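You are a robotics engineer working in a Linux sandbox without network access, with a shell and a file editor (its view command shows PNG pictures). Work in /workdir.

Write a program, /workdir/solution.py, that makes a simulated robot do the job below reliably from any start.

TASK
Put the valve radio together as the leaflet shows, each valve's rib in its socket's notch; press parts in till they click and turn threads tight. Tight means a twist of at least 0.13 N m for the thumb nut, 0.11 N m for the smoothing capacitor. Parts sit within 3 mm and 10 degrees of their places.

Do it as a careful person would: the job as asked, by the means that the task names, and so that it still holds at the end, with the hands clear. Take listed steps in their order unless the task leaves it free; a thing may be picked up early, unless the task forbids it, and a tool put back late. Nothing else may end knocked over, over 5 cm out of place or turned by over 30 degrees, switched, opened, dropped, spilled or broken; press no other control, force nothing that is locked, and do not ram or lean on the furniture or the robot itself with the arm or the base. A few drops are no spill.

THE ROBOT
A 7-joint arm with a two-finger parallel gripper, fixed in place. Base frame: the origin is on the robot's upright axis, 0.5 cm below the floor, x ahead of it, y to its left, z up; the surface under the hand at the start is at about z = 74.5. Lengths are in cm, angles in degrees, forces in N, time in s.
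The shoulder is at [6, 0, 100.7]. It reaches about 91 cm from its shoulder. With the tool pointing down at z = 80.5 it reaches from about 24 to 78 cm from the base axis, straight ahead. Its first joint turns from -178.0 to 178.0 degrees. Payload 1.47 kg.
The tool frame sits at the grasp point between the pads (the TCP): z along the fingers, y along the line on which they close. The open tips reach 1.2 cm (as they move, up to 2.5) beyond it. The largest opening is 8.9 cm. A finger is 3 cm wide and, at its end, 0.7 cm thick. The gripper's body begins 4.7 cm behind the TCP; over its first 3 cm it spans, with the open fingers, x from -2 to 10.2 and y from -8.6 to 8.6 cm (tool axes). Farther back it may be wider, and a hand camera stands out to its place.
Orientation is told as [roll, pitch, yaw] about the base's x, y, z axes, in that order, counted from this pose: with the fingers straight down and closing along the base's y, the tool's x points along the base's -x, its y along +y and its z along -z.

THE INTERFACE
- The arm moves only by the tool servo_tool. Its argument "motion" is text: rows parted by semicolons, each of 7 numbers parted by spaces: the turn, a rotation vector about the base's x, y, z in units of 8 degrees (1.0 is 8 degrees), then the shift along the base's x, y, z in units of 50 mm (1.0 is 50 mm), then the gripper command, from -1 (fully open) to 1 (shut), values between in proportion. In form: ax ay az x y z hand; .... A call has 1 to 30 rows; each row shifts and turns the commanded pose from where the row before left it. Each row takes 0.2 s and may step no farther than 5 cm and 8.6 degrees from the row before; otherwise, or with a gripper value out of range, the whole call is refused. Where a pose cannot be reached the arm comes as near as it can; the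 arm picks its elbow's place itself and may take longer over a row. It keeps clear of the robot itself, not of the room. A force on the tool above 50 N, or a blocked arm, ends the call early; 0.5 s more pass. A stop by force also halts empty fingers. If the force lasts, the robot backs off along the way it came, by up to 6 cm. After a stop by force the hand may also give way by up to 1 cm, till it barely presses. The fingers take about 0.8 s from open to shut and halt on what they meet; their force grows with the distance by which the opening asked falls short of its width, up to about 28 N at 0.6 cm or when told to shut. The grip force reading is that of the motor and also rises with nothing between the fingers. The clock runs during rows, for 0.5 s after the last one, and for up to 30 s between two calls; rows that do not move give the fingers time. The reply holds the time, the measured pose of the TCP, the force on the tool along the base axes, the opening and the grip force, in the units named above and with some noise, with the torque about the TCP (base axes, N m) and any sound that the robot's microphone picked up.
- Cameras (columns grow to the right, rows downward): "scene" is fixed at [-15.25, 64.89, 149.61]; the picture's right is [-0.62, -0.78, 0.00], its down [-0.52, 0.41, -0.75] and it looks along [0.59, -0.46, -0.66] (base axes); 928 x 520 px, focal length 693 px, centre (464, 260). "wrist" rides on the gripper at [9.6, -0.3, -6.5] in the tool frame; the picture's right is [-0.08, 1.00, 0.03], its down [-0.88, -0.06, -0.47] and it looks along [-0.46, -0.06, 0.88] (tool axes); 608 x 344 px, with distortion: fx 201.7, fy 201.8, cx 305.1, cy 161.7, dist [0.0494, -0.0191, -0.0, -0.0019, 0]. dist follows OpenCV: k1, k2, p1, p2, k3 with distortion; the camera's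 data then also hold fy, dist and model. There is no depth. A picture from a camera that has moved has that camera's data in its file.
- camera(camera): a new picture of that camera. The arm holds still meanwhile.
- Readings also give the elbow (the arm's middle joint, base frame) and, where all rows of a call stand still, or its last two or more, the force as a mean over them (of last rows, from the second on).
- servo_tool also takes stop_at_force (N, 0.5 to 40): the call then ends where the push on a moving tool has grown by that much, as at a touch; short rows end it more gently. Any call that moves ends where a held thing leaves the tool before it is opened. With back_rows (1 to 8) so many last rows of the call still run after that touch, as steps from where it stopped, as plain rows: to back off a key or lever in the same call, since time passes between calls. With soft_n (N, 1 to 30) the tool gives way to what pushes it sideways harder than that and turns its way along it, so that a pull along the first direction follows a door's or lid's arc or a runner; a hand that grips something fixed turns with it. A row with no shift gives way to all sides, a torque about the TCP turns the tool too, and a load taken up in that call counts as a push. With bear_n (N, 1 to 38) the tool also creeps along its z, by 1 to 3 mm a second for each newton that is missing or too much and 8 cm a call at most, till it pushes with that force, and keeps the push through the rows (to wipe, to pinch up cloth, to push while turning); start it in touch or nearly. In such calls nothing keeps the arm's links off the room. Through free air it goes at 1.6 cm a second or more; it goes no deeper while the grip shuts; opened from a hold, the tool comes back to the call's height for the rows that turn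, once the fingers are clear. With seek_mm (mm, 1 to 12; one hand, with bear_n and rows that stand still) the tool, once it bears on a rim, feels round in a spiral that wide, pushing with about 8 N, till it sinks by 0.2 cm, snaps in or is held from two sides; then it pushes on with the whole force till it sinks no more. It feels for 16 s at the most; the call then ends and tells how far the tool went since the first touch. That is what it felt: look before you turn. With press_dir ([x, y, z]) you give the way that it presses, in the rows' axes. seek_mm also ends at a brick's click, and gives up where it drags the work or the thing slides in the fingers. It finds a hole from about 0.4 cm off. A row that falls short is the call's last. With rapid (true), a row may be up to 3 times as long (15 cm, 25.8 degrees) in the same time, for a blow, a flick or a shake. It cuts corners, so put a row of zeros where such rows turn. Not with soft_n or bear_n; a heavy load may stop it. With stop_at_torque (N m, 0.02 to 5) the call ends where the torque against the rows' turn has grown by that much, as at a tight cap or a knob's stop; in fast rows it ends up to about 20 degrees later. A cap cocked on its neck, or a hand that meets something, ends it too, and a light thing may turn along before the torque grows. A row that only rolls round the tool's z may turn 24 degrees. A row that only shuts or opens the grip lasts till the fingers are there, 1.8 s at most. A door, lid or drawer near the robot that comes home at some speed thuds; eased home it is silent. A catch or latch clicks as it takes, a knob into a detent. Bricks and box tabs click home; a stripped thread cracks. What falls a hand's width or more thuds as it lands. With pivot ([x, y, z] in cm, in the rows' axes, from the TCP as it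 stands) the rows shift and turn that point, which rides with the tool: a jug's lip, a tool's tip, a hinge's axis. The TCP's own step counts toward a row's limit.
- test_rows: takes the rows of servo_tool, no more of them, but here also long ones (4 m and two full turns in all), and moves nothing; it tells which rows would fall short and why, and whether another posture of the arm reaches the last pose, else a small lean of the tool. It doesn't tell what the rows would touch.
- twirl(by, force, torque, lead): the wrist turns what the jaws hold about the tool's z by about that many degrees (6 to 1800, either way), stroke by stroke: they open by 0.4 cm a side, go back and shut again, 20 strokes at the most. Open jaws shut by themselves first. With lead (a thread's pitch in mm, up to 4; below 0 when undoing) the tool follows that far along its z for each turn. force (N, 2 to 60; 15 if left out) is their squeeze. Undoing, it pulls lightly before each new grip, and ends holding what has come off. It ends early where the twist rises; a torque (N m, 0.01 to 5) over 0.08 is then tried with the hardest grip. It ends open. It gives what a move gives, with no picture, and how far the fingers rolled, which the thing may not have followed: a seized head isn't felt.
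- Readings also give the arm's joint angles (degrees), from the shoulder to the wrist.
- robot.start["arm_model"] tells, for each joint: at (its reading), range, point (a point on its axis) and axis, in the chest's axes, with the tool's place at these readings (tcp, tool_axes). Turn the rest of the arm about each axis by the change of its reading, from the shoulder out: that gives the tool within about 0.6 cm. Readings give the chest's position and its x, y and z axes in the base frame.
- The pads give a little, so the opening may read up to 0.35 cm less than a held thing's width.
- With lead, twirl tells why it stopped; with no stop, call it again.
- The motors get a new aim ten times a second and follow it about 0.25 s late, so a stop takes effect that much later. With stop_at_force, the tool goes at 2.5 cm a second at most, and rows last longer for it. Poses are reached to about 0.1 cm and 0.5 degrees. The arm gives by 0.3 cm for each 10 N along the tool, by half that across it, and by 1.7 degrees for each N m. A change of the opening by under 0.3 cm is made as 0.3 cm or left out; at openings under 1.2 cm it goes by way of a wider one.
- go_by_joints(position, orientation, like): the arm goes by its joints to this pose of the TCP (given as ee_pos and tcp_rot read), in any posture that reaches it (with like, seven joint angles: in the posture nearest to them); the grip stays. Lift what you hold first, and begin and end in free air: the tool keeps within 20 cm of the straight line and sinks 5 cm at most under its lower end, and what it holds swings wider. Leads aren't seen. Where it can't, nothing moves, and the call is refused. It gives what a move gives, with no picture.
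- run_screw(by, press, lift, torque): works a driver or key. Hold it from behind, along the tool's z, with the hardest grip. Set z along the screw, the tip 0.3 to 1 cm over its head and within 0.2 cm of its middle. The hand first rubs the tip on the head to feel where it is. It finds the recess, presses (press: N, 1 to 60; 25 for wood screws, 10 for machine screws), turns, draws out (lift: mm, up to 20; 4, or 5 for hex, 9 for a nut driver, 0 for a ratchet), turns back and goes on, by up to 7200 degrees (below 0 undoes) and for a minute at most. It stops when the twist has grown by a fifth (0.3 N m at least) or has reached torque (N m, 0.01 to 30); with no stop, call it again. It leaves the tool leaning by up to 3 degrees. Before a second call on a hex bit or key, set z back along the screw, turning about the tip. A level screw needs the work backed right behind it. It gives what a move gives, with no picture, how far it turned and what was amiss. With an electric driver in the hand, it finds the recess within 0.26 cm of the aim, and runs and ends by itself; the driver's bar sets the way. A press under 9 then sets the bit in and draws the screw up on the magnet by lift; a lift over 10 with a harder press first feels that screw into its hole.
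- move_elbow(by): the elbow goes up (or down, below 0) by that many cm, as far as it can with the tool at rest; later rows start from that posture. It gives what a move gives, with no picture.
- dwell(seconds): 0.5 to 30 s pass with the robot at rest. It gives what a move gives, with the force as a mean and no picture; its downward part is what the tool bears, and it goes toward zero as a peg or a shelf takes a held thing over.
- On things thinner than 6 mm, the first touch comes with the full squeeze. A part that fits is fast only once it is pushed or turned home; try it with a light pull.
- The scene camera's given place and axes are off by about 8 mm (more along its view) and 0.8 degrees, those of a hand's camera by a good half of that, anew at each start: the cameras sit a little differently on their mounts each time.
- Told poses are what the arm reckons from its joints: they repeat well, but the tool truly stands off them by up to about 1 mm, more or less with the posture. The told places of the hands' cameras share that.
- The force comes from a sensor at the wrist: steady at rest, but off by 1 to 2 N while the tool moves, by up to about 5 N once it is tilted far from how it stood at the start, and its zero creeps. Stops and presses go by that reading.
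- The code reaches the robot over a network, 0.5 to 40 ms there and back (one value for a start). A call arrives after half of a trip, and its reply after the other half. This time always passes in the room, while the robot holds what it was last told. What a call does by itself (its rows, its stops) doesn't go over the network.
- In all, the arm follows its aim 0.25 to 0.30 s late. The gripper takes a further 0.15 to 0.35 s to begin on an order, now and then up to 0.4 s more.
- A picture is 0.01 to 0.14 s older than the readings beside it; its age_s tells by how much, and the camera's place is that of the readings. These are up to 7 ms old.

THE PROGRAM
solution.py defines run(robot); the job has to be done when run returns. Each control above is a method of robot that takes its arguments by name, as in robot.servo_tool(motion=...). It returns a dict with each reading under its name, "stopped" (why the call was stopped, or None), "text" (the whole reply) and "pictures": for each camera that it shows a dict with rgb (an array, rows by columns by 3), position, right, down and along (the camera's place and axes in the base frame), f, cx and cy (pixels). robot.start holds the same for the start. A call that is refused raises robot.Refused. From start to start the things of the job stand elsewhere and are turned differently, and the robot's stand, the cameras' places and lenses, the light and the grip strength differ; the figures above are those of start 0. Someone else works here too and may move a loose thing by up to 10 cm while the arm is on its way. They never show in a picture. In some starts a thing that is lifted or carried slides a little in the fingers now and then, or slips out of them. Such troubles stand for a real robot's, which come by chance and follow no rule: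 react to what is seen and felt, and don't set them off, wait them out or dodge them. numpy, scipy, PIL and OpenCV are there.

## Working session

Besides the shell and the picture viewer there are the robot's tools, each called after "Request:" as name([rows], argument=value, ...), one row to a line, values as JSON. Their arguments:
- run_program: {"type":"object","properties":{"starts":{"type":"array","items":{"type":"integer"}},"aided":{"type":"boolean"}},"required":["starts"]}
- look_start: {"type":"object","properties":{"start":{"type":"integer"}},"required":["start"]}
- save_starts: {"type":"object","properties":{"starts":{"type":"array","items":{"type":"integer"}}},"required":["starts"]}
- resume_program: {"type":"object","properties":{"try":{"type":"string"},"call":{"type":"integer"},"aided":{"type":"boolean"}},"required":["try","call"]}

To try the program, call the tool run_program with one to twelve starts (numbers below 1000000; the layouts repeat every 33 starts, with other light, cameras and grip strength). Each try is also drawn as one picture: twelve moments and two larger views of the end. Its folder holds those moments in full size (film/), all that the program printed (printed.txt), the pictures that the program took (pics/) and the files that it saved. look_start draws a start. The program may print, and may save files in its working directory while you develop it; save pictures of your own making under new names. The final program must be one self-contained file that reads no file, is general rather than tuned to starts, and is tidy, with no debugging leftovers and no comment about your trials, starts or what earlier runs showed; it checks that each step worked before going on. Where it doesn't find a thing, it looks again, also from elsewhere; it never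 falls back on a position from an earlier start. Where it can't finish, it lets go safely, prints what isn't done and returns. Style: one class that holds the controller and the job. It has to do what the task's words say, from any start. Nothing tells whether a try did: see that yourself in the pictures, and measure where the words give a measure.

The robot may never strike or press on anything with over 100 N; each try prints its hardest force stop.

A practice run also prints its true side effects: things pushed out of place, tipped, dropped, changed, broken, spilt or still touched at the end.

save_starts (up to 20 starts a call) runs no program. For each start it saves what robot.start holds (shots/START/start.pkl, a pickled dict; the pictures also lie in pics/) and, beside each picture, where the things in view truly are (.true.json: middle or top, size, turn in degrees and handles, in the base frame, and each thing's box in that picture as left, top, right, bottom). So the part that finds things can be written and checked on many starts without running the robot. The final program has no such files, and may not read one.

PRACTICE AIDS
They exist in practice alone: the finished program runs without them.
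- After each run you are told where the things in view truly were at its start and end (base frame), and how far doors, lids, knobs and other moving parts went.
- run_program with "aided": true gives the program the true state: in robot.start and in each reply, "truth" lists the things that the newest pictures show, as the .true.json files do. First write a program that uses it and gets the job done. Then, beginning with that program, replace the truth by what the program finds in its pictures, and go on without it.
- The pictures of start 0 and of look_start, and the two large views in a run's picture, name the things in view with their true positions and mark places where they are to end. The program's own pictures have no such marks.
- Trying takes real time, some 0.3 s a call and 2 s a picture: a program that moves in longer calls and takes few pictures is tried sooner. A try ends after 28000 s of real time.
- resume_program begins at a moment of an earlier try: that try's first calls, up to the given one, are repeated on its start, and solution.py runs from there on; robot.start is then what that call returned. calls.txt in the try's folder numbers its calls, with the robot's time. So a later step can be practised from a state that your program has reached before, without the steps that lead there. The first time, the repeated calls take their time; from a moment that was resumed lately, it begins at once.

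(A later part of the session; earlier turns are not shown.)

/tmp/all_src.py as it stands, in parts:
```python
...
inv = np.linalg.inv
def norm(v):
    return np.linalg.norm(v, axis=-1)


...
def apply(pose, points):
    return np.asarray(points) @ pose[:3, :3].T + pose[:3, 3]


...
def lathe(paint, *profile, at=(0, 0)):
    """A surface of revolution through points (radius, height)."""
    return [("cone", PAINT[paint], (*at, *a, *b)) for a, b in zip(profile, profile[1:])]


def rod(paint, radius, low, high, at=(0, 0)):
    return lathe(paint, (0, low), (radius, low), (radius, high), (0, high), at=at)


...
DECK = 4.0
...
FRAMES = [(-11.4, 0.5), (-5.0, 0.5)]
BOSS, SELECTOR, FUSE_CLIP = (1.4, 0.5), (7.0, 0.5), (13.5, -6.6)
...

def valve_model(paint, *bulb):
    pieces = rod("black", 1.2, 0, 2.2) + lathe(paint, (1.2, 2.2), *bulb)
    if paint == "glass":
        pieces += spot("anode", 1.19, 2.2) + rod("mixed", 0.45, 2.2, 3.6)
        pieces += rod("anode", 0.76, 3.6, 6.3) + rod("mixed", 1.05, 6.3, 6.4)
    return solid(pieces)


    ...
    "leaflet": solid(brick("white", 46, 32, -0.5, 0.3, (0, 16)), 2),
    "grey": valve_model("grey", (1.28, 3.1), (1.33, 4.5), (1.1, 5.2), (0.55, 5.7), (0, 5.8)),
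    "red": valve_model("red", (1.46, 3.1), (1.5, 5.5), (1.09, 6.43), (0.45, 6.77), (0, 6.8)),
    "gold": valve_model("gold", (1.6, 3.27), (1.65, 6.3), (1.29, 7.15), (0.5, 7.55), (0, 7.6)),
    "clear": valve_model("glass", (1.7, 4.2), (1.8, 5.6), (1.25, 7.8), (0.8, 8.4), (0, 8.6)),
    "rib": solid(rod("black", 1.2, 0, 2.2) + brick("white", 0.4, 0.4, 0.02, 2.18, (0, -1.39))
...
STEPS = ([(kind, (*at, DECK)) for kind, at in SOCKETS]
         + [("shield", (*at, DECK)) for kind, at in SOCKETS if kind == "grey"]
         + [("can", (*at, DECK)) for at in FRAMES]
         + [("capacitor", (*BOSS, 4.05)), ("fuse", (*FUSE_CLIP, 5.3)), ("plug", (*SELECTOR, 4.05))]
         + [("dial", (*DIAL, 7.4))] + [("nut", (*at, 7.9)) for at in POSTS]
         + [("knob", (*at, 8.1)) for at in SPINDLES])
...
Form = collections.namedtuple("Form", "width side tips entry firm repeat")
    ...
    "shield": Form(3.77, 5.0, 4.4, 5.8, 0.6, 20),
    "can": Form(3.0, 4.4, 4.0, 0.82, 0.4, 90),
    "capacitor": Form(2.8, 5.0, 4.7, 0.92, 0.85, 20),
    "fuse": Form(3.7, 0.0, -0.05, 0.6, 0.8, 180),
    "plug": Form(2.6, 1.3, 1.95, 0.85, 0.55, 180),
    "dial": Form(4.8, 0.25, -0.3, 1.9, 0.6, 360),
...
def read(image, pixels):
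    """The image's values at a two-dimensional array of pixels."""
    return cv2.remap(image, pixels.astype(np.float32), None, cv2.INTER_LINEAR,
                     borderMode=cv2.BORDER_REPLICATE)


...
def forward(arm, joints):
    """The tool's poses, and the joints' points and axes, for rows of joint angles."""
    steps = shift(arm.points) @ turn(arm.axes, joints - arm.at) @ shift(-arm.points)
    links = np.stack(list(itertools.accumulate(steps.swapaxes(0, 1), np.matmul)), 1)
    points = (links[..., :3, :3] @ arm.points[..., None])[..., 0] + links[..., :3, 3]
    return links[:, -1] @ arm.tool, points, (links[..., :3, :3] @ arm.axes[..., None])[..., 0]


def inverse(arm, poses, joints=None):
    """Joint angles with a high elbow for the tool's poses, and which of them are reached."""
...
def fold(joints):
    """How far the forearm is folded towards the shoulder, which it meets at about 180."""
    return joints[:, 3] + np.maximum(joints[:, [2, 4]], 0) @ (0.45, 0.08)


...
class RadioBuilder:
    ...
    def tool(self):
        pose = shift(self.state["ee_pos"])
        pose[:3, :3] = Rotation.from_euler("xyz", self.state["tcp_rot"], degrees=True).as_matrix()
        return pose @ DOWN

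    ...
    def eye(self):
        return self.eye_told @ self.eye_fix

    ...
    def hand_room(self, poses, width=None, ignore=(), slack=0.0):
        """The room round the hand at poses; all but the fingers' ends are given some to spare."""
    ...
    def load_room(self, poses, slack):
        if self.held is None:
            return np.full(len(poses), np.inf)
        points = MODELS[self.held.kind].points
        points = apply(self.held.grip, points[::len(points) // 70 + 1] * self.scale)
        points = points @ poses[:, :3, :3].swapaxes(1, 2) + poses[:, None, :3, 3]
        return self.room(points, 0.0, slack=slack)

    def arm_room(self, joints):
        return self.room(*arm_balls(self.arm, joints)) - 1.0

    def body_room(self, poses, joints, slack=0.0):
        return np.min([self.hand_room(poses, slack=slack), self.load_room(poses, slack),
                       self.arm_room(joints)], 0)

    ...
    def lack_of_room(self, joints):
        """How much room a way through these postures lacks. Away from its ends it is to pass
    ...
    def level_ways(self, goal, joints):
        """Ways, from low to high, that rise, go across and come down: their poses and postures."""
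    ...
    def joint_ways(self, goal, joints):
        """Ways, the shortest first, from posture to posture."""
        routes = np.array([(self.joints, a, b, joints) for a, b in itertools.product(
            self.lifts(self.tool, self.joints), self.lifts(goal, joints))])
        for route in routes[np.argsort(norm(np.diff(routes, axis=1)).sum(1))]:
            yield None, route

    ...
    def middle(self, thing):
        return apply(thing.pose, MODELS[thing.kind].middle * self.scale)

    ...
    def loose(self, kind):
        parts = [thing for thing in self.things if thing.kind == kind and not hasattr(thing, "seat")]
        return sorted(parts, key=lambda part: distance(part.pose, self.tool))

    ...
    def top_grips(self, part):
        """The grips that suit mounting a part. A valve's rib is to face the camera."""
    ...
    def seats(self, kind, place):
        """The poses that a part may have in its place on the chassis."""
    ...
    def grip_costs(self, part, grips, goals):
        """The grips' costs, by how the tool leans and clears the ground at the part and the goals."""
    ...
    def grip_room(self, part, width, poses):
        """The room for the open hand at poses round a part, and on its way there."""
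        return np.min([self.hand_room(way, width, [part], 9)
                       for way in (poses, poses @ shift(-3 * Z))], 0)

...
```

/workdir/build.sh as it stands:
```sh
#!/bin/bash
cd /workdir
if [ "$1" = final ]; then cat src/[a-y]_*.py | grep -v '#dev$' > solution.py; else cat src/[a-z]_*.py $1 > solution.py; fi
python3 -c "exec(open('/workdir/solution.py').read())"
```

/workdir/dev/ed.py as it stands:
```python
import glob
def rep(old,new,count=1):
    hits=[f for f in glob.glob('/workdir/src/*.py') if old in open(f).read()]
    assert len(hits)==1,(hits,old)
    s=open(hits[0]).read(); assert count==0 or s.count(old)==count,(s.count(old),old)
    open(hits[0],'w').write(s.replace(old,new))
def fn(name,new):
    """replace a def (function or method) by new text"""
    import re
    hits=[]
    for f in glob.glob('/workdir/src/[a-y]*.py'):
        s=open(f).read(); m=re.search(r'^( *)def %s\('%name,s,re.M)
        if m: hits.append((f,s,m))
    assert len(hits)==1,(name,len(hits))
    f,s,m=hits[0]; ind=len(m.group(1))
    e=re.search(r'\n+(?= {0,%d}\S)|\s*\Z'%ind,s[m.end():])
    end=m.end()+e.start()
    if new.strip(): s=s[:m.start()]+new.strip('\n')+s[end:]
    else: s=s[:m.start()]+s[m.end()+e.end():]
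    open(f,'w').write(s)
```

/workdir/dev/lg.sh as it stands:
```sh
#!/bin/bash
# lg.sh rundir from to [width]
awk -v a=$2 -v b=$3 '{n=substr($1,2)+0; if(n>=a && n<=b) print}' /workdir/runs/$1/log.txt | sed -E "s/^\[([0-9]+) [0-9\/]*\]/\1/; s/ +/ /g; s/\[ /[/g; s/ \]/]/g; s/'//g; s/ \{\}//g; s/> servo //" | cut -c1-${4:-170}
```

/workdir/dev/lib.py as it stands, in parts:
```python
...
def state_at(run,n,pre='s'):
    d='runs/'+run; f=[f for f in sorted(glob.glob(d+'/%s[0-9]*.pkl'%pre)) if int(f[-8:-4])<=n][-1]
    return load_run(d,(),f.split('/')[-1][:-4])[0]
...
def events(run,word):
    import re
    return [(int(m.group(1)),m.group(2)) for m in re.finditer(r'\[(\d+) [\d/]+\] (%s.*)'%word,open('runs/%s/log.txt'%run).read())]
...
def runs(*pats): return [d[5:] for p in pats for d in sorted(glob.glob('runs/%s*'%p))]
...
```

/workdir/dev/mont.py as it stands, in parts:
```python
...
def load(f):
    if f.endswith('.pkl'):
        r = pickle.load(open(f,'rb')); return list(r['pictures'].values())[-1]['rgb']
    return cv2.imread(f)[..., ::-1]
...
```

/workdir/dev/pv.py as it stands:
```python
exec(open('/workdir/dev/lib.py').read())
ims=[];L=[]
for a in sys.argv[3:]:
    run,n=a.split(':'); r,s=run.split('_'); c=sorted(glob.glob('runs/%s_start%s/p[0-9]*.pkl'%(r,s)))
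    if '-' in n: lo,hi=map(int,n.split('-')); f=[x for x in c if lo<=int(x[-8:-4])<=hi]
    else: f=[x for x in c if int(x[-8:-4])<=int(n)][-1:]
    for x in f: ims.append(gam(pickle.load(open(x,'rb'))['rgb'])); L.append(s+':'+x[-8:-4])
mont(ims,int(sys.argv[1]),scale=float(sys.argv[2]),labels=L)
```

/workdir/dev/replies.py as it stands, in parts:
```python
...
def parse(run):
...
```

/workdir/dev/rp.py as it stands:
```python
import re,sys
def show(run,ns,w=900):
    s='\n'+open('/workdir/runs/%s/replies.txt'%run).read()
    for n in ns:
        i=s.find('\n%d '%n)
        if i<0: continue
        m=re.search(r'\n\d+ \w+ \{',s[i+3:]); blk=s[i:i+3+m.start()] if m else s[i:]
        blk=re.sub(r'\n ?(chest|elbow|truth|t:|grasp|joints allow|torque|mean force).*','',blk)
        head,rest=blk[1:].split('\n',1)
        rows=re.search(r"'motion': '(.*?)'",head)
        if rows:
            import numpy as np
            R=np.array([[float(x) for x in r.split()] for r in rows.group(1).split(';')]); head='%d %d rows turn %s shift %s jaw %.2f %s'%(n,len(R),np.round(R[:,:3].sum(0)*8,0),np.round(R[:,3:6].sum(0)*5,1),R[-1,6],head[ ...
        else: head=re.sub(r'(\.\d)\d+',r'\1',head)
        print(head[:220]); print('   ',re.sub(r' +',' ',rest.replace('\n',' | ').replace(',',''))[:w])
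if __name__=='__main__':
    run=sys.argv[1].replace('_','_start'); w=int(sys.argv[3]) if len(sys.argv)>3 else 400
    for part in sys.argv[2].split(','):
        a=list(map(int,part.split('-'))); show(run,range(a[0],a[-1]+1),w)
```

```bash
cd /workdir && cat dev/replies.py; python3 - <<'E'
import re,glob,numpy as np,pickle
import matplotlib; matplotlib.use('Agg')
E
python3 - <<'E'
import re,glob,numpy as np,pickle
R=[]
for f in sorted(glob.glob('/workdir/runs/01[0-7]_*/replies.txt')):
    s='\n'+open(f).read(); prev=None
    for m in re.finditer(r'\n(\d+) (\w+) (\{.*?\}) \n(.*?)(?=\n\d+ \w+ \{|\Z)',s,re.S):
        j=re.search(r'joint angles: (\[.*?\])',m.group(4))
        if not j: continue
        j=np.array(eval(j.group(1)))
        if prev is not None: R.append((f.split('/')[-2],int(m.group(1)),m.group(2),prev,j,"near the robot" in m.group(4)))
        prev=j
pickle.dump(R,open('/tmp/post.pkl','wb'))
seen=set()
for r in R:
    if r[5] and (r[0],tuple(np.round(r[4]/5))) not in seen: seen.add((r[0],tuple(np.round(r[4]/5)))); print(r[0],r[1],r[2],r[4])
G=[r for r in R if r[2]=='go_by_joints']
print(len(R),len(G))
A=np.array([r[3] for r in G]+[r[4] for r in G])
print('go ok q1>100',np.round(A[A[:,0]>103])[:12], (A[:,0]>103).sum())
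k=(A[:,6]>120)&(A[:,5]>65); print('go ok q7>120',np.round(A[k])[:12],k.sum())
E
```

```text
import re
def parse(run):
    s='\n'+open('/workdir/runs/%s/replies.txt'%run).read(); out=[]
    ms=list(re.finditer(r'\n(\d+) (\w+) (\{.*\}) \n',s))
    for m,nx in zip(ms,ms[1:]+[None]):
        blk=s[m.end():nx.start() if nx else None]; j=re.search(r'joint angles: (\[.*?\])',blk)
        if not j: continue
        k=eval(m.group(3),{'np':np}); r=Record(run=run,n=int(m.group(1)),name=m.group(2),args=k,q=np.array(eval(j.group(1))),text=blk)
        r.pos=np.array(eval(re.search(r'ee_pos: (\[.*?\])',blk).group(1))); r.rot=np.array(eval(re.search(r'tcp_rot: (\[.*?\])',blk).group(1)))
        if 'motion' in k: r.rows=np.array([[float(x) for x in w.split()] for w in k['motion'].split(';')])*[8,8,8,5,5,5,1]
        out.append(r)
    return out
012_start20 626 servo_tool [-30.5 -38.   26.5 168.   21.9  49.   92.6]
015_start22 1223 servo_tool [-29.4 -38.2  25.2 169.9  20.8  47.7  77.8]
015_start24 861 servo_tool [108.7  64.   -8.7  39.4 -36.4 113.9 134.4]
015_start26 354 servo_tool [107.8  51.8  -9.   85.4 -52.1  81.4 137.5]
017_start56 136 servo_tool [108.8  59.5 -12.5  67.5 -42.6  82.1 127.7]
29801 4728
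go ok q1>100 [[104.  17.  -0. 117. -15.  34. 142.]
 [103.  19.  -0. 111. -41.  40. -73.]
 [112.  37. -25.  90.  12.  58. -97.]
 [115.  28. -23. 126. -91.  41. 147.]
 [115.  17. -22. 129. -86.  44. 136.]
 [109.  33.  -7. 117. -70.  68. 147.]
 [109.  23.  -6. 117. -70.  68. 147.]
 [107.  47.  -7.  94. -55.  79. 141.]
 [108.  39.  -7.  96. -55.  83. 136.]
 [107.  15.   2. 116. -45.  56. -50.]
 [109.  65. -10.  31. -37. 120. 128.]
 [118.  20. -23. 122.  -2.  29.  44.]] 78
go ok q7>120 [[ 52.  36. -23.  78.  13.  71. 133.]
 [ 95.  50. -34.  71. -16. 107. 131.]
 [-51. -33.  30. 118.   6.  71. 156.]
 [ -7. -44.  13. 138.  -2.  68. 137.]
 [ 36.  42.  -2.  81. -50.  82. 136.]
 [ 33.  46.  -0.  85. -53.  82. 135.]
 [ 33.  42.  -0.  86. -52.  85. 132.]
 [ 36.  42.  -2.  81. -51.  83. 137.]
 [ 33.  47. -13.  87. -35.  81. 138.]
 [ 34.  25. -15.  87. -34.  80. 137.]
 [  8. -23.   0. 110.  11.  73. 142.]
 [ 12. -32.  -0. 121.   7.  73. 149.]] 515Traceback (most recent call last):
  File "<stdin>", line 2, in <module>
ModuleNotFoundError: No module named 'matplotlib'
```

```bash
cd /workdir && python3 - <<'E'
exec(open('/workdir/dev/lib.py').read())
b=state_at('017_start56',140,'t'); R=pickle.load(open('/tmp/post.pkl','rb'))
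bad=np.array([[110.7,25.9,-0.1,105.2,-49.8,72.2,142.1],[111.08,35.79,-0.52,105.28,-49.58,71.96,141.91],[108.3,75.2,-7.8,38.9,-36.8,114.3,134.5],[108.7,64.,-8.7,39.4,-36.4,113.9,134.4],[106.4,56.5,24.4,79.3,-72.6,99.1,142.6],[107.8,51.8,-9.,85.4,-52.1,81.4,137.5],[108.6,66.5,-18.5,60.4,-39.7,89.1,127.6],[108.8,59.5,-12.5,67.6,-42.5,82.1,127.7]])
def show(A):
    T,P,_=forward(b.arm,A)
    for q,t,p in zip(A,T,P): print(np.round(q).astype(int),'elbow',np.round(p[3]),'wrist',np.round(p[5],1),'tcp',np.round(t[:3,3]))
show(bad); print()
A=np.array([r[4] for r in R if r[4][0]>106 and not r[5]]); A=A[np.unique(np.round(A[:,:4]/7),axis=0,return_index=True)[1]]; A=A[A[:,1]>38]; show(A[np.argsort(-A[:,0])][:24])
E
grep -l REFUSED runs/01[5-7]_*/log.txt | tr '\n' ' '; python3 dev/rp.py 015_24 860-864 300; python3 dev/rp.py 015_26 353-357 300
```

```text
[111  26   0 105 -50  72 142] elbow [ -0.  16. 125.] wrist [-11.   45.3 108.1] tcp [ 3. 53. 88.]
[111  36  -1 105 -50  72 142] elbow [ -2.  20. 121.] wrist [-11.3  45.8  99.6] tcp [ 4. 50. 80.]
[108  75  -8  39 -37 114 134] elbow [ -3.  28. 103.] wrist [-11.4  61.7  96.4] tcp [ 9. 56. 81.]
[109  64  -9  39 -36 114 134] elbow [ -2.  27. 109.] wrist [-11.4  61.3 108.6] tcp [ 8. 58. 91.]
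[106  56  24  79 -73  99 143] elbow [ -4.  25. 113.] wrist [-24.3  48.3  96.1] tcp [-6. 56. 80.]
[108  52  -9  85 -52  81 138] elbow [ -1.  25. 115.] wrist [-5.  54.2 95.2] tcp [16. 56. 80.]
[109  66 -18  60 -40  89 128] elbow [ -2.  28. 108.] wrist [-3.9 60.4 94.7] tcp [17. 60. 80.]
[109  60 -12  68 -42  82 128] elbow [ -2.  27. 111.] wrist [-6.2 58.7 97.3] tcp [13. 61. 80.]

[112  40 -35  95 -49  64 121] elbow [  1.  22. 120.] wrist [ 10.   52.1 105.3] tcp [32. 55. 91.]
[112  40 -12  88 -46  83 130] elbow [ -1.  21. 120.] wrist [ -6.3  53.2 105.7] tcp [13. 56. 89.]
[109  43 -28  91 -48  64 132] elbow [  1.  23. 119.] wrist [  6.7  53.7 103.2] tcp [27. 59. 88.]
[109  42 -28  98 -46  55  89] elbow [  1.  23. 119.] wrist [  7.8  51.7 101.1] tcp [26. 57. 83.]
[109  65 -10  31 -37 120 128] elbow [ -2.  28. 108.] wrist [-11.9  61.1 112.4] tcp [ 8. 58. 96.]
[109  42 -10  88 -52  86 131] elbow [ -1.  22. 119.] wrist [ -5.4  53.6 103.7] tcp [15. 56. 89.]
[109  43 -23 103 -58  53 134] elbow [  0.  23. 119.] wrist [ 5.5 49.4 96.2] tcp [23. 56. 79.]
[109  46 -23  92 -33  80 134] elbow [  0.  24. 118.] wrist [ 4.  53.6 99.7] tcp [22. 49. 82.]
[109  47 -21  83 -41  75  91] elbow [ -0.  24. 117.] wrist [  1.2  56.  102.5] tcp [21. 58. 86.]
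[109  58 -44  88 -24  73 123] elbow [  1.  27. 113.] wrist [16.8 53.5 97.1] tcp [37. 46. 83.]
[109  42 -18  84 -36  69  46] elbow [ -0.  23. 119.] wrist [ -0.3  55.2 105.7] tcp [16. 60. 86.]
[109  60 -12  68 -42  82 128] elbow [ -2.  27. 111.] wrist [-6.2 58.7 97.3] tcp [13. 61. 80.]
[109  61 -42  81 -22  79 124] elbow [  0.  27. 111.] wrist [13.7 56.  96.2] tcp [34. 48. 82.]
[109  72  26  44 -65 112 137] elbow [ -6.  27. 105.] wrist [-23.8  56.4  98.9] tcp [-5. 58. 81.]
[109  59 -48  79 -16  89 121] elbow [  1.  27. 113.] wrist [ 15.9  56.5 101.3] tcp [34. 45. 87.]
[109  47 -32  95 -50  61 127] elbow [  1.  24. 117.] wrist [10.5 52.4 98.7] tcp [32. 55. 84.]
[109  53 -27  91 -49  64 132] elbow [ -0.  26. 114.] wrist [ 6.8 53.5 94.2] tcp [28. 56. 79.]
[109  66 -18  60 -40  89 128] elbow [ -2.  28. 108.] wrist [-3.9 60.4 94.7] tcp [17. 60. 80.]
[108  65 -51  82 -11  82 120] elbow [  1.  28. 110.] wrist [18.8 55.  96.8] tcp [37. 43. 83.]
[108  41 -10 104 -55  76 145] elbow [ -0.  22. 119.] wrist [-2.6 48.2 95.6] tcp [18. 49. 80.]
[108  48 -23  91 -33  79 135] elbow [  0.  24. 117.] wrist [ 4.1 53.8 98.4] tcp [22. 49. 81.]
[108  75  -8  39 -37 114 134] elbow [ -3.  28. 103.] wrist [-11.4  61.7  96.4] tcp [ 9. 56. 81.]
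[108  46 -18  82 -45  76 124] elbow [ -0.  24. 118.] wrist [ -0.1  56.  103.5] tcp [20. 59. 87.]
[108  44   3  88 -56  75  80] elbow [ -2.  23. 118.] wrist [-13.1  51.4 101. ] tcp [ 3. 59. 82.]
runs/015_start24/log.txt runs/015_start27/log.txt runs/016_start33/log.txt runs/016_start38/log.txt runs/016_start42/log.txt runs/016_start44/log.txt runs/017_start50/log.txt runs/017_start56/log.txt 860 4 rows turn [0. 0. 0.] shift [-3.5  2.1  1.9] jaw 0.03 } 
    ee_pos: [8.45 55.79 81.11] | tcp_rot: [-0.2 64.9 148.2] | force: [0.7 -1.5 -1.6] | opening: 4.29 | joint angles: [108.3 75.2 -7.8 38.9 -36.8 114.3 134.5]
861 6 rows turn [21.  7. -0.] shift [-1.1  3.3 21. ] jaw 0.03 } 
    ee_pos: [7.73 58.42 91.5] | tcp_rot: [-13.4 55.9 136.8] | force: [0.9 -0.9 2.3] | opening: 4.31 | joint angles: [108.7 64.0 -8.7 39.4 -36.4 113.9 134.4] | stops so far: 1 | stopped in row 5: the arm was blocked (arm near the robot's body); the commanded pose is now the measured one
862 4 rows turn [0. 0. 0.] shift [0. 0. 5.] jaw 0.03 } 
    ee_pos: [7.71 58.21 95.82] | tcp_rot: [-12.3 56.5 137.7] | force: [0.5 -1.2 -1.6] | opening: 4.31 | joint angles: [109.0 65.3 -10.4 31.0 -37.4 119.8 128.5] | stops so far: 1
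863 go_by_joints {'position': [17.1, 62.0, 83.5], 'orientation': [-15.4, -0.2, -115.1], 'like': [75.0, 37.0, 0.3, 88.3, 18.8, 53.4, -0.6]} 
    ee_pos: [17.08 62.05 83.6] | tcp_rot: [-15.7 -0.1 -115.0] | force: [0.4 0.1 -0.3] | opening: 4.31 | joint angles: [74.6 37.1 0.9 88.3 18.7 53.4 -0.8] | stops so far: 1
864 1 rows turn [0. 0. 0.] shift [0. 0. 0.] jaw 0.03 } 
    ee_pos: [17.1 62.03 83.55] | tcp_rot: [-15.6 -0.2 -115.0] | force: [0.4 -0.2 -0.1] | opening: 4.31 | joint angles: [74.6 37.1 0.8 88.3 18.6 53.4 -0.7] | stops so far: 1
353 1 rows turn [0. 0. 0.] shift [0. 0. 0.] jaw -0.01 } 
    ee_pos: [15.51 55.77 79.61] | tcp_rot: [0.1 64.9 170.2] | force: [0.2 0.4 0.0] | opening: 4.55 | joint angles: [107.8 51.8 -9.0 85.4 -52.1 81.4 137.5]
354 3 rows turn [0. 0. 0.] shift [-4.   0.7  1.9] jaw -0.01 } 
    ee_pos: [15.51 55.78 79.61] | tcp_rot: [0.1 64.9 170.2] | force: [0.1 0.3 -0.1] | opening: 4.55 | joint angles: [107.8 51.8 -9.0 85.4 -52.1 81.4 137.5] | stops so far: 1 | stopped in row 1: the arm was blocked (arm near the robot's body); the commanded pose is now the measured one
355 4 rows turn [0. 0. 0.] shift [0. 0. 5.] jaw -0.01 } 
    ee_pos: [15.43 55.87 84.67] | tcp_rot: [0.0 64.9 170.1] | force: [0.2 0.9 0.1] | opening: 4.55 | joint angles: [108.3 46.1 -9.2 86.8 -52.2 84.1 134.2] | stops so far: 1
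356 15 rows turn [-46.  18.  77.] shift [-1.5 -5.  -1.3] jaw -0.01 } 
    ee_pos: [13.97 50.79 83.3] | tcp_rot: [28.8 23.4 -86.5] | force: [0.2 0.7 0.1] | opening: 4.55 | joint angles: [90.9 12.3 -5.5 132.4 -72.0 25.7 62.6] | stops so far: 1
357 1 rows turn [0. 0. 0.] shift [0. 0. 0.] jaw -0.01 } 
    ee_pos: [13.96 50.77 83.33] | tcp_rot: [28.8 23.4 -86.5] | force: [0.2 0.6 0.0] | opening: 4.55 | joint angles: [90.9 12.3 -5.5 132.5 -71.9 25.7 62.5] | stops so far: 1
```

```bash
cd /workdir && python3 - <<'E'
import pickle,numpy as np
R=pickle.load(open('/tmp/post.pkl','rb')); A=np.array([r[4] for r in R if r[2]=='servo_tool'])
print(np.histogram(A[:,0],np.arange(-130,-59,5))[0]); print(np.histogram(A[:,0],np.arange(90,131,2))[0])
E
cat > solution.py <<'E'
import numpy as np
def run(robot):
    def show(n,f):
        try: r=f(); print(n,r["joint angles"],r["ee_pos"],r["stopped"])
        except robot.Refused as e: print(n,"refused",e)
    print(robot.start["joint angles"])
    for name,row in dict(up="0 0 0 0 0 0.4",fwd="0 0 0 0.4 0 0",fwdup="0 0 0 0.3 0 0.3",inn="0 0 0 0 -0.4 0",out="0 0 0 0 0.4 0",yawneg="0 0 -1 0 0 0",yawpos="0 0 1 0 0 0",q1="0 0 -0.25 0.42 -0.05 0").items():
        print(name,robot.test_rows(motion=row+" 0.12")["text"][:200])
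    show("elbow+",lambda:robot.move_elbow(by=5))
    show("up",lambda:robot.servo_tool(motion="0 0 0 0 0 0.2 0.12"))
    show("elbow-",lambda:robot.move_elbow(by=-1))
    show("up",lambda:robot.servo_tool(motion="0 0 0 0 0 0.2 0.12"))
    show("q1",lambda:robot.servo_tool(motion="0 0 -0.2 0.34 -0.04 0.2 0.12"))
    show("up",lambda:robot.servo_tool(motion="0 0 0 0 0 0.2 0.12"))
E
```

```text
[  2   4   0   0   3  32  56  94 111  45  44  54 101 151]
[ 51  63  26  20  33  34  41  39 100  60   9   1   8   2   3   1   1   1
   0   0]
```

Request:
resume_program(try="017_start56", call=136)

```text
start 56: the program ran to its end; ended at 250 s after 14 calls; force stops 0; side effects: none; picture: runs/018_start56/film.png
truly, at the start (base frame, cm): radio chassis middle [41.0, 30.6, 78.0], turned -59.0 degrees; round shield middle [28.1, 58.6, 76.7], turned 56.0 degrees; round shield middle [17.5, 71.3, 76.7], turned 71.0 degrees; dial plate middle [66.8, 2.5, 75.1], turned 20.0 degrees; grey radio valve middle [17.3, 52.8, 74.8], turned 161.0 degrees; grey radio valve middle [53.3, 51.2, 74.8], turned 37.0 degrees; red radio valve middle [43.3, 61.4, 74.9], turned -55.0 degrees; gold radio valve middle [52.9, 39.9, 75.0], turned -122.0 degrees; clear radio valve middle [37.6, 68.6, 75.2], turned -108.0 degrees; square coil can middle [10.6, 56.9, 75.0], turned -52.0 degrees; cream knob middle [21.6, 76.0, 74.5], turned -159.0 degrees; thumb nut middle [54.0, -5.8, 74.1], turned -124.0 degrees; square coil can middle [49.2, 46.0, 75.0], turned 114.0 degrees; cream knob middle [31.2, 48.9, 74.5], turned 107.0 degrees; thumb nut middle [51.1, -2.5, 74.1], turned -71.0 degrees; smoothing capacitor middle [58.2, 9.7, 77.4], turned 47.0 degrees
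truly, at the end (base frame, cm): radio chassis middle [41.0, 30.6, 78.0], turned -59.0 degrees; round shield middle [28.1, 58.6, 76.7], turned 56.0 degrees; round shield middle [17.5, 71.3, 76.7], turned 71.0 degrees; dial plate middle [66.8, 2.5, 75.1], turned 20.0 degrees; grey radio valve middle [18.4, 60.6, 76.3], turned 159.0 degrees; grey radio valve middle [23.5, 48.2, 76.3], turned 159.0 degrees; red radio valve middle [43.3, 61.4, 74.9], turned -55.0 degrees; gold radio valve middle [52.9, 39.9, 75.0], turned -122.0 degrees; clear radio valve middle [37.6, 68.6, 75.2], turned -108.0 degrees; square coil can middle [10.6, 56.9, 75.0], turned -52.0 degrees; cream knob middle [21.6, 76.0, 74.5], turned -159.0 degrees; thumb nut middle [54.0, -5.8, 74.1], turned -124.0 degrees; square coil can middle [49.2, 46.0, 75.0], turned 114.0 degrees; cream knob middle [31.2, 48.9, 74.5], turned 107.0 degrees; thumb nut middle [51.1, -2.5, 74.1], turned -71.0 degrees; smoothing capacitor middle [58.2, 9.7, 77.4], turned 47.0 degrees
[108.8, 59.5, -12.5, 67.5, -42.6, 82.1, 127.7]
up every row is in reach
fwd every row is in reach
fwdup every row is in reach
inn every row is in reach
out every row is in reach
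yawneg every row is in reach
yawpos every row is in reach
q1 every row is in reach
elbow+ [108.8, 59.5, -12.5, 67.5, -42.6, 82.1, 127.7] [13.04, 61.44, 80.28] None
up [108.8, 59.5, -12.5, 67.5, -42.6, 82.1, 127.7] [13.05, 61.45, 80.28] stopped in row 1: the arm was blocked (arm near the robot's body); the commanded pose is now the measured one
elbow- [90.7, 60.8, 19.2, 65.7, -66.3, 94.5, 134.8] [13.07, 61.45, 80.29] None
up [90.7, 59.6, 19.1, 66.2, -66.0, 94.9, 134.3] [13.07, 61.4, 81.26] None
q1 [89.5, 58.7, 18.7, 65.9, -65.4, 95.3, 133.4] [14.72, 61.25, 82.27] None
up [89.4, 57.6, 18.7, 66.3, -65.1, 95.8, 132.8] [14.73, 61.22, 83.28] None
```

```bash
cd /workdir && ./build.sh; dev/lg.sh 017_start49 760 830 200 | grep -v "bear" | cut -c1-150; echo; dev/lg.sh 017_start52 1060 1110 200 | grep -v "bear\|twirl" | cut -c1-150;  dev/lg.sh 017_start52 1185 1235 200 | grep -v "bear\|twirl" | cut -c1-150; echo;  dev/lg.sh 017_start51 1015 1060 200 | grep -v "bear\|twirl" | cut -c1-150
```

```text
762 DONE fuse True -0.15
769 look block [(0.92, 0.88, 0)] [35.19 -25.32 74.42] 
776 look plug [(0.81, 0.64, 95)] [25.81 -7.98 74.79] [1. -0. -0.09]
776 plan plug 6.81 lean 16.5 16.5 to [26.29 -52.17 74.84] 95.45
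781 last look 0.69 [-0.05 -0.]
784 TROUBLE there is no free way for the arm [(mount, 1874), (insert, 1854), (make_ready, 1752), (put_down, 1709), (travel, 1053)]
789 put down 0.01
794 chassis 0.39 0.86 [0.01 0.05] 0.08
801 look block [(0.91, 0.87, 0)] [35.19 -25.31 74.45] 
808 look plug [(0.82, 0.67, 95)] [25.87 -7.98 74.77] [1. -0.01 -0.09]
808 plan plug 6.9 lean 25.86 25.86 to [26.23 -46.6 74.84] 95.27
814 last look 0.7 [0.01 0.05]
823 put down 0.06

1060 DONE dial False -0.07
1067 look rest [(0.58, 0.26, 0)] [45.39 -26.82 74.28] 
1076 look nut [(0.79, 0.8, 0)] [27.47 -1.17 74.21] 
1076 plan nut 10.22 lean 15.0 15.0 to [40.67 -25.24 73.65] 0.0
1077 TROUBLE there is no free way for the arm [(mount, 1874), (insert, 1854), (make_ready, 1751), (take, 1661), (travel, 1053)]
1082 chassis 0.46 0.81 [-0.05 -0.04] 0.05
1089 look nut [(0.79, 0.73, 0)] [26.97 3.67 74.21] 
1089 plan nut 10.63 lean 15.0 15.0 to [40.67 -25.24 73.65] 0.0
1090 TIGHT WAY 0.13
1094 last look 0.61 [0.06 0.02]
1097 TIGHT WAY 0.84
1101 put down 0.18
1109 look nut [(0.59, 0.68, 0)] [40.64 -25.21 74.21] 
1109 plan nut 1.77 lean 0.0 0.0 to [33.49 30.48 81.76] 0.0
1190 put down -0.07
1198 look nut [(0.57, 0.71, 0)] [40.64 -25.26 74.22] 
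1198 plan nut 2.24 lean 0.0 0.0 to [34.68 6.63 81.76] 0.0
1202 last look 0.73 [0. 0.04]
1203 TROUBLE the fingers met something beside the nut [(mount, 1874), (insert, 1857), (take, 1672)]
1208 chassis 0.57 0.89 [-0.09 0.] -0.05
1214 look nut [(0.63, 0.75, 0)] [40.65 -25.23 74.22] 
1214 plan nut 2.43 lean 0.0 0.0 to [34.59 6.64 81.76] 0.0
1218 last look 0.69 [-0.01 0.03]
1225 in hand nut 0.58 0.56 [-0.1 0. -0.03] [-0. -4.31 0.]
1225 chassis 0.38 0.58 [0.02 0.] 0.01
1227 LEFT nut 0.51 of 0.9
1232 > move_ {by: 10} z 84.81 F [-0.2 1.9 -0.4] T [-0.25 0. 0.01] open 2.79 {out of reach, approached as far as the arm can: row 1}
1235 > move_ {by: 10} z 84.60 F [0. 2.1 -0.4] T [-0.27 0.03 0.01] open 3.08 {out of reach, approached as far as the arm can: row 1}

1022 top at -0.18
1023 DONE nut True -0.18
1029 look nut [(0.67, 0.68, 0)] [60.52 -15.16 75.35] 
1029 TROUBLE there is no way to grip the nut [(mount, 1874), (insert, 1854), (make_ready, 1750)]
1034 chassis 0.45 0.82 [-0.04 0.29] -0.01
1041 look nut [(0.69, 0.57, 0)] [60.51 -15.18 75.26] 
1041 plan nut 8.32 lean 0.0 0.0 to [60.3 14. 74.85] 0.0
1045 last look 0.57 [-0.17 -0.13]
1051 put down -0.15
1060 look nut [(0.7, 0.8, 0)] [60.27 14.08 75.32] 
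1060 plan nut 1.65 lean 0.0 0.0 to [42.46 -18.71 82.53] 0.0
```

```bash
cd /workdir && python3 - <<'E'
exec(open('/workdir/dev/lib.py').read())
b=state_at('017_start51',1029,'t'); p=b.loose('nut')[0]; print(apply(inv(b.chassis.pose),b.middle(p))/b.scale, [(t.kind,np.round(b.middle(t)-b.middle(p),1)) for t in b.things if norm(b.middle(t)-b.middle(p))<10])
g=b.top_grips(p); print(b.grip_room(p,g.width+1.4,p.pose@g.poses)); print(b.grip_costs(p,g,b.seats('nut',STEPS[-3][1])), p.pose[2,3]-b.table)
E
rm -f v/m.png; python3 dev/pv.py 3 0.8 017_52:1064 017_52:1067 017_52:1202
```

```text
[ 5.33 12.63  0.51] [('gold', array([-5.7,  0.2,  7.1])), ('nut', array([0., 0., 0.]))]
[-1.46 -0.8  -2.19 -2.7  -2.65 -2.37 -0.86 -0.52 -1.51 -1.5  -1.37 -0.25 -1.02 -2.65 -2.37 -1.75 -3.58 -1.32]
[0. 0. 0. 0. 0. 0. 0. 0. 0. 0. 0. 0. 0. 0. 0. 0. 0. 0.] -0.0501836363312691
```

View /workdir/v/m.png

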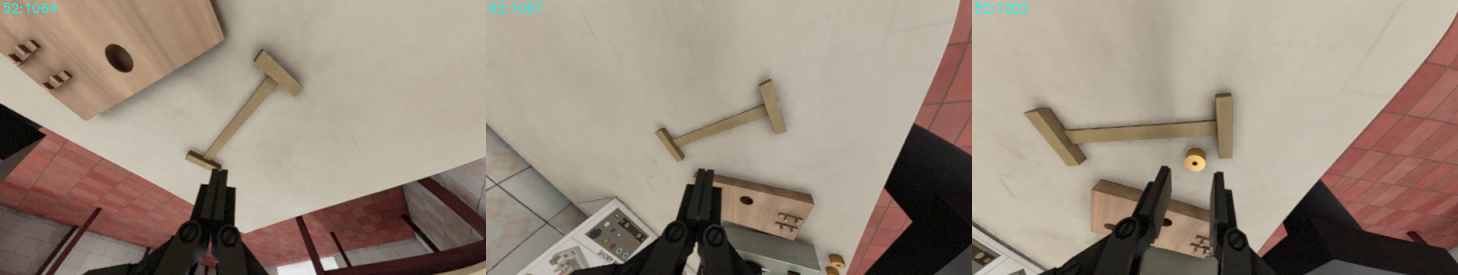

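```bash
cd /workdir && cat > dev/way.py <<'E'
exec(open('/workdir/dev/lib.py').read())
for a in sys.argv[1:]:
    run,n=a.split(':'); run=run.replace('_','_start'); b=state_at(run,int(n),'t')
    if b.held: b.held=[t for t in b.things if t.kind==b.held.kind and hasattr(t,'grip') and not hasattr(t,'seat')][0]
    goal=b.bound_for; j,ok=inverse(b.arm,goal[None]); j=j[0]; print(a,b.joints,'->',np.round(j),ok,b.tool[:3,3],goal[:3,3],'fold',fold(j[None]))
    for name,ways in (('level',b.level_ways(goal,j)),('joint',b.joint_ways(goal,j))):
        out=[]
        for poses,route in ways:
            J=np.concatenate([np.linspace(a,c,int(norm(a-c)/3)+2) for a,c in zip(route,route[1:])]); P=forward(b.arm,J)[0]
            out.append((b.lack_of_room(J),b.hand_room(P).min(),b.load_room(P,0).min(),b.arm_room(J).min(),b.hand_room(P).argmin()/len(J),*b.body_room(P,J)[[0,-1]]))
        print(name,len(out)); [print('  ',np.array(o)) for o in sorted(out)[:3]]
E
python3 dev/way.py 017_49:784 017_52:1077
```

```text
017_49:784 [-24.7 -17.2   0.5 164.9   3.4  48.3 155.8] -> [ -71.   22.    0.  115.   23.   37. -106.] [ True] [26.12 -8.2  79.62] [ 27.37 -51.61  83.46] fold [116.69]
level 10
   [ 1.9  -0.1  -0.04  6.93  0.09  2.13  7.01]
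   [ 3.26 -1.46  2.44  7.14  0.05  2.13  7.01]
   [ 3.26 -1.46  2.44  7.14  0.05  2.13  7.01]
joint 90
   [1.14 0.66 1.17 7.13 0.06 2.16 7.01]
   [1.32 0.48 0.96 7.13 0.06 2.16 7.01]
   [1.35 0.45 0.98 7.13 0.08 2.16 7.01]
017_52:1077 [-12.4 -14.4   2.7 155.8   8.9  56.5 108.2] -> [  3. -19.   0. 167.  -9.  46. 160.] [ True] [31.02 -1.93 82.73] [27.97 -0.87 79.59] fold [166.77]
level 10
   [ 2.16 -1.3    inf  6.24  0.87  1.15  1.09]
   [ 2.18 -1.32   inf  6.31  0.86  1.15  1.09]
   [ 2.94 -1.68   inf  6.35  0.76  1.15  1.09]
joint 72
   [ 2.   -1.08   inf  6.35  0.92  1.15  1.09]
   [ 2.04 -1.13   inf  6.35  0.88  1.15  1.09]
   [ 2.09 -1.19   inf  6.35  0.9   1.15  1.09]
```

```bash
cd /workdir && python3 - <<'E'
exec(open('/workdir/dev/lib.py').read())
b=state_at('017_start56',140,'t'); R=pickle.load(open('/tmp/post.pkl','rb'))
A=np.array([r[4] for r in R]); T=forward(b.arm,A)[0]; c=(T@np.r_[b.eye[:3,3]+(0.6,0,-1),1])[:,:3]; r=norm((c-b.shoulder)[:,:2])-3.2
for z0 in range(78,112,3):
    k=np.flatnonzero((c[:,2]>=z0)&(c[:,2]<z0+3)); k=k[np.argsort(r[k])][:3]
    print(z0,[(R[i][0][1:3]+R[i][0][9:],R[i][1],round(float(r[i]),1),int(R[i][5])) for i in k])
for i,x in enumerate(R):
    if x[5] and x[4][0]<0: print(x[0],x[1],r[i],c[i,2],fold(A[i][None]))
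J=np.array([[-30.2,-33.,29.9,163.7,21.3,47.6,-7.7],[22.2,-35.69,-1.94,176.81,73.86,24.01,62.2],[22.2,-25.69,-1.94,176.81,73.86,24.01,62.2],[60.84,-23.4,-16.03,177.,107.33,-7.45,73.08]]); T=forward(b.arm,J)[0]; c=(T@np.r_[b.eye[:3,3]+(0.6,0,-1),1])[:,:3]; print(norm((c-b.shoulder)[:,:2])-3.2,c[:,2])
E
```

```text
78 [('1642', 297, 10.1, 0), ('1642', 296, 10.1, 0), ('1642', 813, 16.9, 0)]
81 [('1642', 293, 9.3, 0), ('1642', 294, 9.4, 0), ('1642', 298, 10.1, 0)]
84 [('1636', 882, 11.3, 0), ('1636', 881, 11.3, 0), ('1642', 238, 12.0, 0)]
87 [('1636', 878, 11.2, 0), ('1636', 879, 11.2, 0), ('1636', 883, 11.2, 0)]
90 [('1749', 791, 13.3, 0), ('1749', 817, 13.7, 0), ('1753', 1042, 15.0, 0)]
93 [('1749', 786, 12.0, 0), ('1749', 818, 15.2, 0), ('1524', 94, 16.0, 0)]
96 [('1220', 674, 16.9, 0), ('1220', 685, 17.0, 0), ('1220', 676, 17.0, 0)]
99 [('1746', 892, 16.0, 0), ('1746', 893, 16.0, 0), ('1755', 42, 16.8, 0)]
102 [('1522', 1130, 16.7, 0), ('1522', 1131, 16.7, 0), ('1745', 43, 18.2, 0)]
105 [('1745', 1061, 25.0, 0), ('1746', 921, 25.6, 0), ('1754', 1120, 28.3, 0)]
108 [('1521', 201, 19.6, 0), ('1755', 602, 26.4, 0), ('1755', 603, 26.4, 0)]
111 [('1522', 10, 19.2, 0), ('1522', 11, 19.2, 0), ('1216', 18, 19.6, 0)]
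012_start20 626 20.421496365871437 92.67535890451484 [181.68]
015_start22 1223 22.44381545072753 91.94243586113961 [182.9]
[34.1  19.31 16.45  9.38] [93.19 85.17 81.67 81.91]
```

```bash
cd /workdir && python3 - <<'E'
exec(open('/workdir/dev/lib.py').read()); exec(open('/workdir/dev/replies.py').read())
for run in runs('017'):
    R=parse(run); cur=[]; out=[]
    for i,r in enumerate(R):
        if r.name=='twirl':
            cur.append(r)
            if 'twist' in r.text:
                rolled=[float(re.search(r'fingers rolled: ([-\d.]+)',x.text).group(1)) for x in cur]
                F=max(abs(eval(re.search(r'\nforce: (\[.*?\])',x.text).group(1))[2]) for x in cur)
                out.append('%d:%.0f dz%.2f F%.0f q3%.0f'%(len(cur),sum(rolled),cur[-1].pos[2]-cur[0].pos[2],F,max(abs(x.q[2]) for x in cur))); last=r; cur=[]
    print(run[9:],out,sum(r.name=='move_elbow' for r in R))
print(last.text)
E
```

```text
45 ['7:1072 dz-0.28 F1 q36', '12:1878 dz-0.15 F0 q324', '12:1862 dz-0.20 F2 q325'] 17
46 ['6:826 dz-0.18 F0 q323'] 6
47 ['6:826 dz-0.20 F0 q315', '12:1884 dz-0.35 F0 q324', '12:1896 dz-0.15 F2 q39'] 15
48 ['6:826 dz-0.21 F0 q321', '13:2089 dz-0.28 F0 q324', '13:2061 dz-0.27 F0 q314'] 27
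49 ['6:826 dz-0.11 F1 q314', '11:1731 dz-0.34 F0 q315', '11:1732 dz-0.25 F0 q310'] 20
50 [] 0
51 ['7:1001 dz-0.22 F0 q314', '15:2320 dz-0.32 F0 q310', '15:2330 dz-0.37 F0 q320'] 10
52 ['6:846 dz-0.19 F1 q317', '12:1946 dz-0.23 F0 q324', '12:1953 dz-0.38 F0 q318'] 30
53 ['6:949 dz-0.25 F1 q317', '12:1826 dz-0.49 F1 q329', '12:1836 dz-0.34 F1 q329'] 11
54 ['6:888 dz-0.17 F1 q312', '13:2111 dz-0.32 F1 q324', '14:2146 dz-0.30 F1 q325'] 16
55 ['6:947 dz-0.25 F0 q312', '12:1854 dz-0.21 F0 q332', '12:1835 dz-0.12 F1 q317'] 29
56 [] 0
 t: 1832.7
ee_pos: [30.27, -3.35, 83.61]
tcp_rot: [0.0, 0.5, -123.7]
force: [0.3, 0.8, 0.1]
mean force: [0.21, 0.66, 0.05]
torque: [-0.09, 0.05, 0.04]
opening: 2.87
grasp_force: 0.0
joint angles: [5.5, -35.8, -16.8, 171.0, -13.3, 44.3, -55.0]
elbow: [-6.89, -2.8, 127.4]
chest position: [0.01, -0.0, 100.69]
chest axes: [[1.0, 0.0, 0.0], [0.0, 1.0, 0.0], [0.0, 0.0, 1.0]]
fingers rolled: 20.0
strokes: 2
stopped: the twist at the wrist rose to the torque asked for
```

```bash
cd /workdir && python3 - <<'E'
exec(open('dev/ed.py').read())
# model tops and seats
rep('''    pieces = rod("black", 1.2, 0, 2.2) + lathe(paint, (1.2, 2.2), *bulb)''','''    pieces = rod("black", 1.2, 0, 2.2) + lathe(paint, (1.2, 2.2), *bulb, (0.02, length))''')
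rep("def valve_model(paint, *bulb):","def valve_model(paint, length, *bulb):")
rep('valve_model("grey", (1.28, 3.1), (1.33, 4.5), (1.1, 5.2), (0.55, 5.7), (0, 5.8))','valve_model("grey", 5.8, (1.28, 3.1), (1.33, 4.5), (1.1, 5.2), (0.55, 5.7))')
rep('valve_model("red", (1.46, 3.1), (1.5, 5.5), (1.09, 6.43), (0.45, 6.77), (0, 6.8))','valve_model("red", 6.8, (1.46, 3.1), (1.5, 5.5), (1.09, 6.43), (0.45, 6.77))')
rep('valve_model("gold", (1.6, 3.27), (1.65, 6.3), (1.29, 7.15), (0.5, 7.55), (0, 7.6))','valve_model("gold", 7.6, (1.6, 3.27), (1.65, 6.3), (1.29, 7.15), (0.5, 7.55))')
rep('valve_model("glass", (1.7, 4.2), (1.8, 5.6), (1.25, 7.8), (0.8, 8.4), (0, 8.6))','valve_model("glass", 8.6, (1.7, 4.2), (1.8, 5.6), (1.25, 7.8), (0.8, 8.4))')
rep('[("can", (*at, DECK)) for at in FRAMES]','[("can", (*at, 4.06)) for at in FRAMES]')
rep('("capacitor", (*BOSS, 4.05))','("capacitor", (*BOSS, 4.1))')
rep('("plug", (*SELECTOR, 4.05))','("plug", (*SELECTOR, 4.15))')
rep('Form(3.0, 4.4, 4.0, 0.82, 0.4, 90)','Form(3.0, 4.4, 4.0, 0.76, 0.36, 90)')
rep('Form(2.8, 5.0, 4.7, 0.92, 0.85, 20)','Form(2.8, 5.0, 4.7, 0.87, 0.75, 20)')
rep('Form(2.6, 1.3, 1.95, 0.85, 0.55, 180)','Form(2.6, 1.3, 1.95, 0.75, 0.45, 180)')
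E
python3 - <<'E'
exec(open('/workdir/dev/lib.py').read())
L=collections.defaultdict(list)
for r in runs('016','017'):
    D=[float(x[1].split()[-1]) for x in events(r,'DONE') if x[1].split()[1] in('shield','dial','nut')]
    if not D: continue
    for n,e in events(r,'LEFT'): L[e.split()[1]].append(int(100*(float(e.split()[2])-np.median(D))))
for k,v in L.items(): print(k,sorted(v))
E
```

```text
grey [7, 10, 11, 11, 12, 13, 13, 13, 13, 13, 15, 15, 15, 16, 16, 16, 16, 17, 18, 18, 18, 19, 19, 19, 19, 19, 19, 19, 20, 20, 20, 20, 21, 21, 22, 24, 48, 65, 104, 140]
red [11, 13, 14, 16, 16, 16, 17, 18, 18, 19, 20, 20, 20, 23, 24, 25, 25, 26, 35, 99]
gold [13, 16, 16, 20, 22, 22, 23, 23, 24, 24, 24, 25, 25, 26, 27, 27, 28, 29, 29, 30]
clear [-14, 1, 4, 6, 8, 9, 9, 10, 11, 13, 13, 13, 13, 20, 22, 22, 22, 23, 24, 100]
shield [-48, -9, -9, -7, -5, -5, -4, -3, -3, -3, -3, -2, -2, -2, -1, -1, -1, -1, 0, 0, 0, 0, 0, 1, 1, 2, 2, 2, 4, 4, 4, 5, 5, 5, 6, 8, 9, 10, 13, 112]
can [0, 1, 1, 1, 3, 3, 3, 4, 4, 5, 6, 6, 6, 6, 6, 6, 6, 7, 8, 9, 9, 10, 10, 11, 12, 13, 13, 13, 16, 22, 24, 25, 34, 52, 53, 55, 61, 61, 200]
capacitor [40, 44, 44, 48, 48, 50, 51, 52, 54, 55, 56, 59, 60, 60, 61, 66, 67, 67, 79, 85]
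fuse [37, 40, 41, 42, 43, 43, 44, 44, 45, 46, 48, 48, 48, 49, 50, 50, 50, 50, 52, 53, 54, 57, 60, 63, 82, 82, 82, 84]
plug [19, 20, 21, 22, 22, 22, 23, 23, 25, 28, 28, 31, 33, 35, 38, 55, 68, 93, 102]
dial [-15, -11, -9, -6, -6, -6, -6, -5, -3, -3, -3, -2, -2, -1, 1, 1, 2, 4, 4]
nut [40, 41, 42, 42, 42, 42, 43, 44, 44, 44, 45, 45, 45, 46, 46, 47, 48, 48, 48, 48, 49, 50, 50, 50, 51, 54, 54, 58, 60, 61, 74, 78, 81, 84, 84, 90]
knob [0, 6, 6, 7, 10, 10, 10, 11, 11, 12, 13, 16, 17, 18, 19, 20, 20, 21, 97, 97, 101, 104, 104, 104, 105, 105, 106, 106, 108, 109, 109, 112, 114, 115, 120, 125]
```

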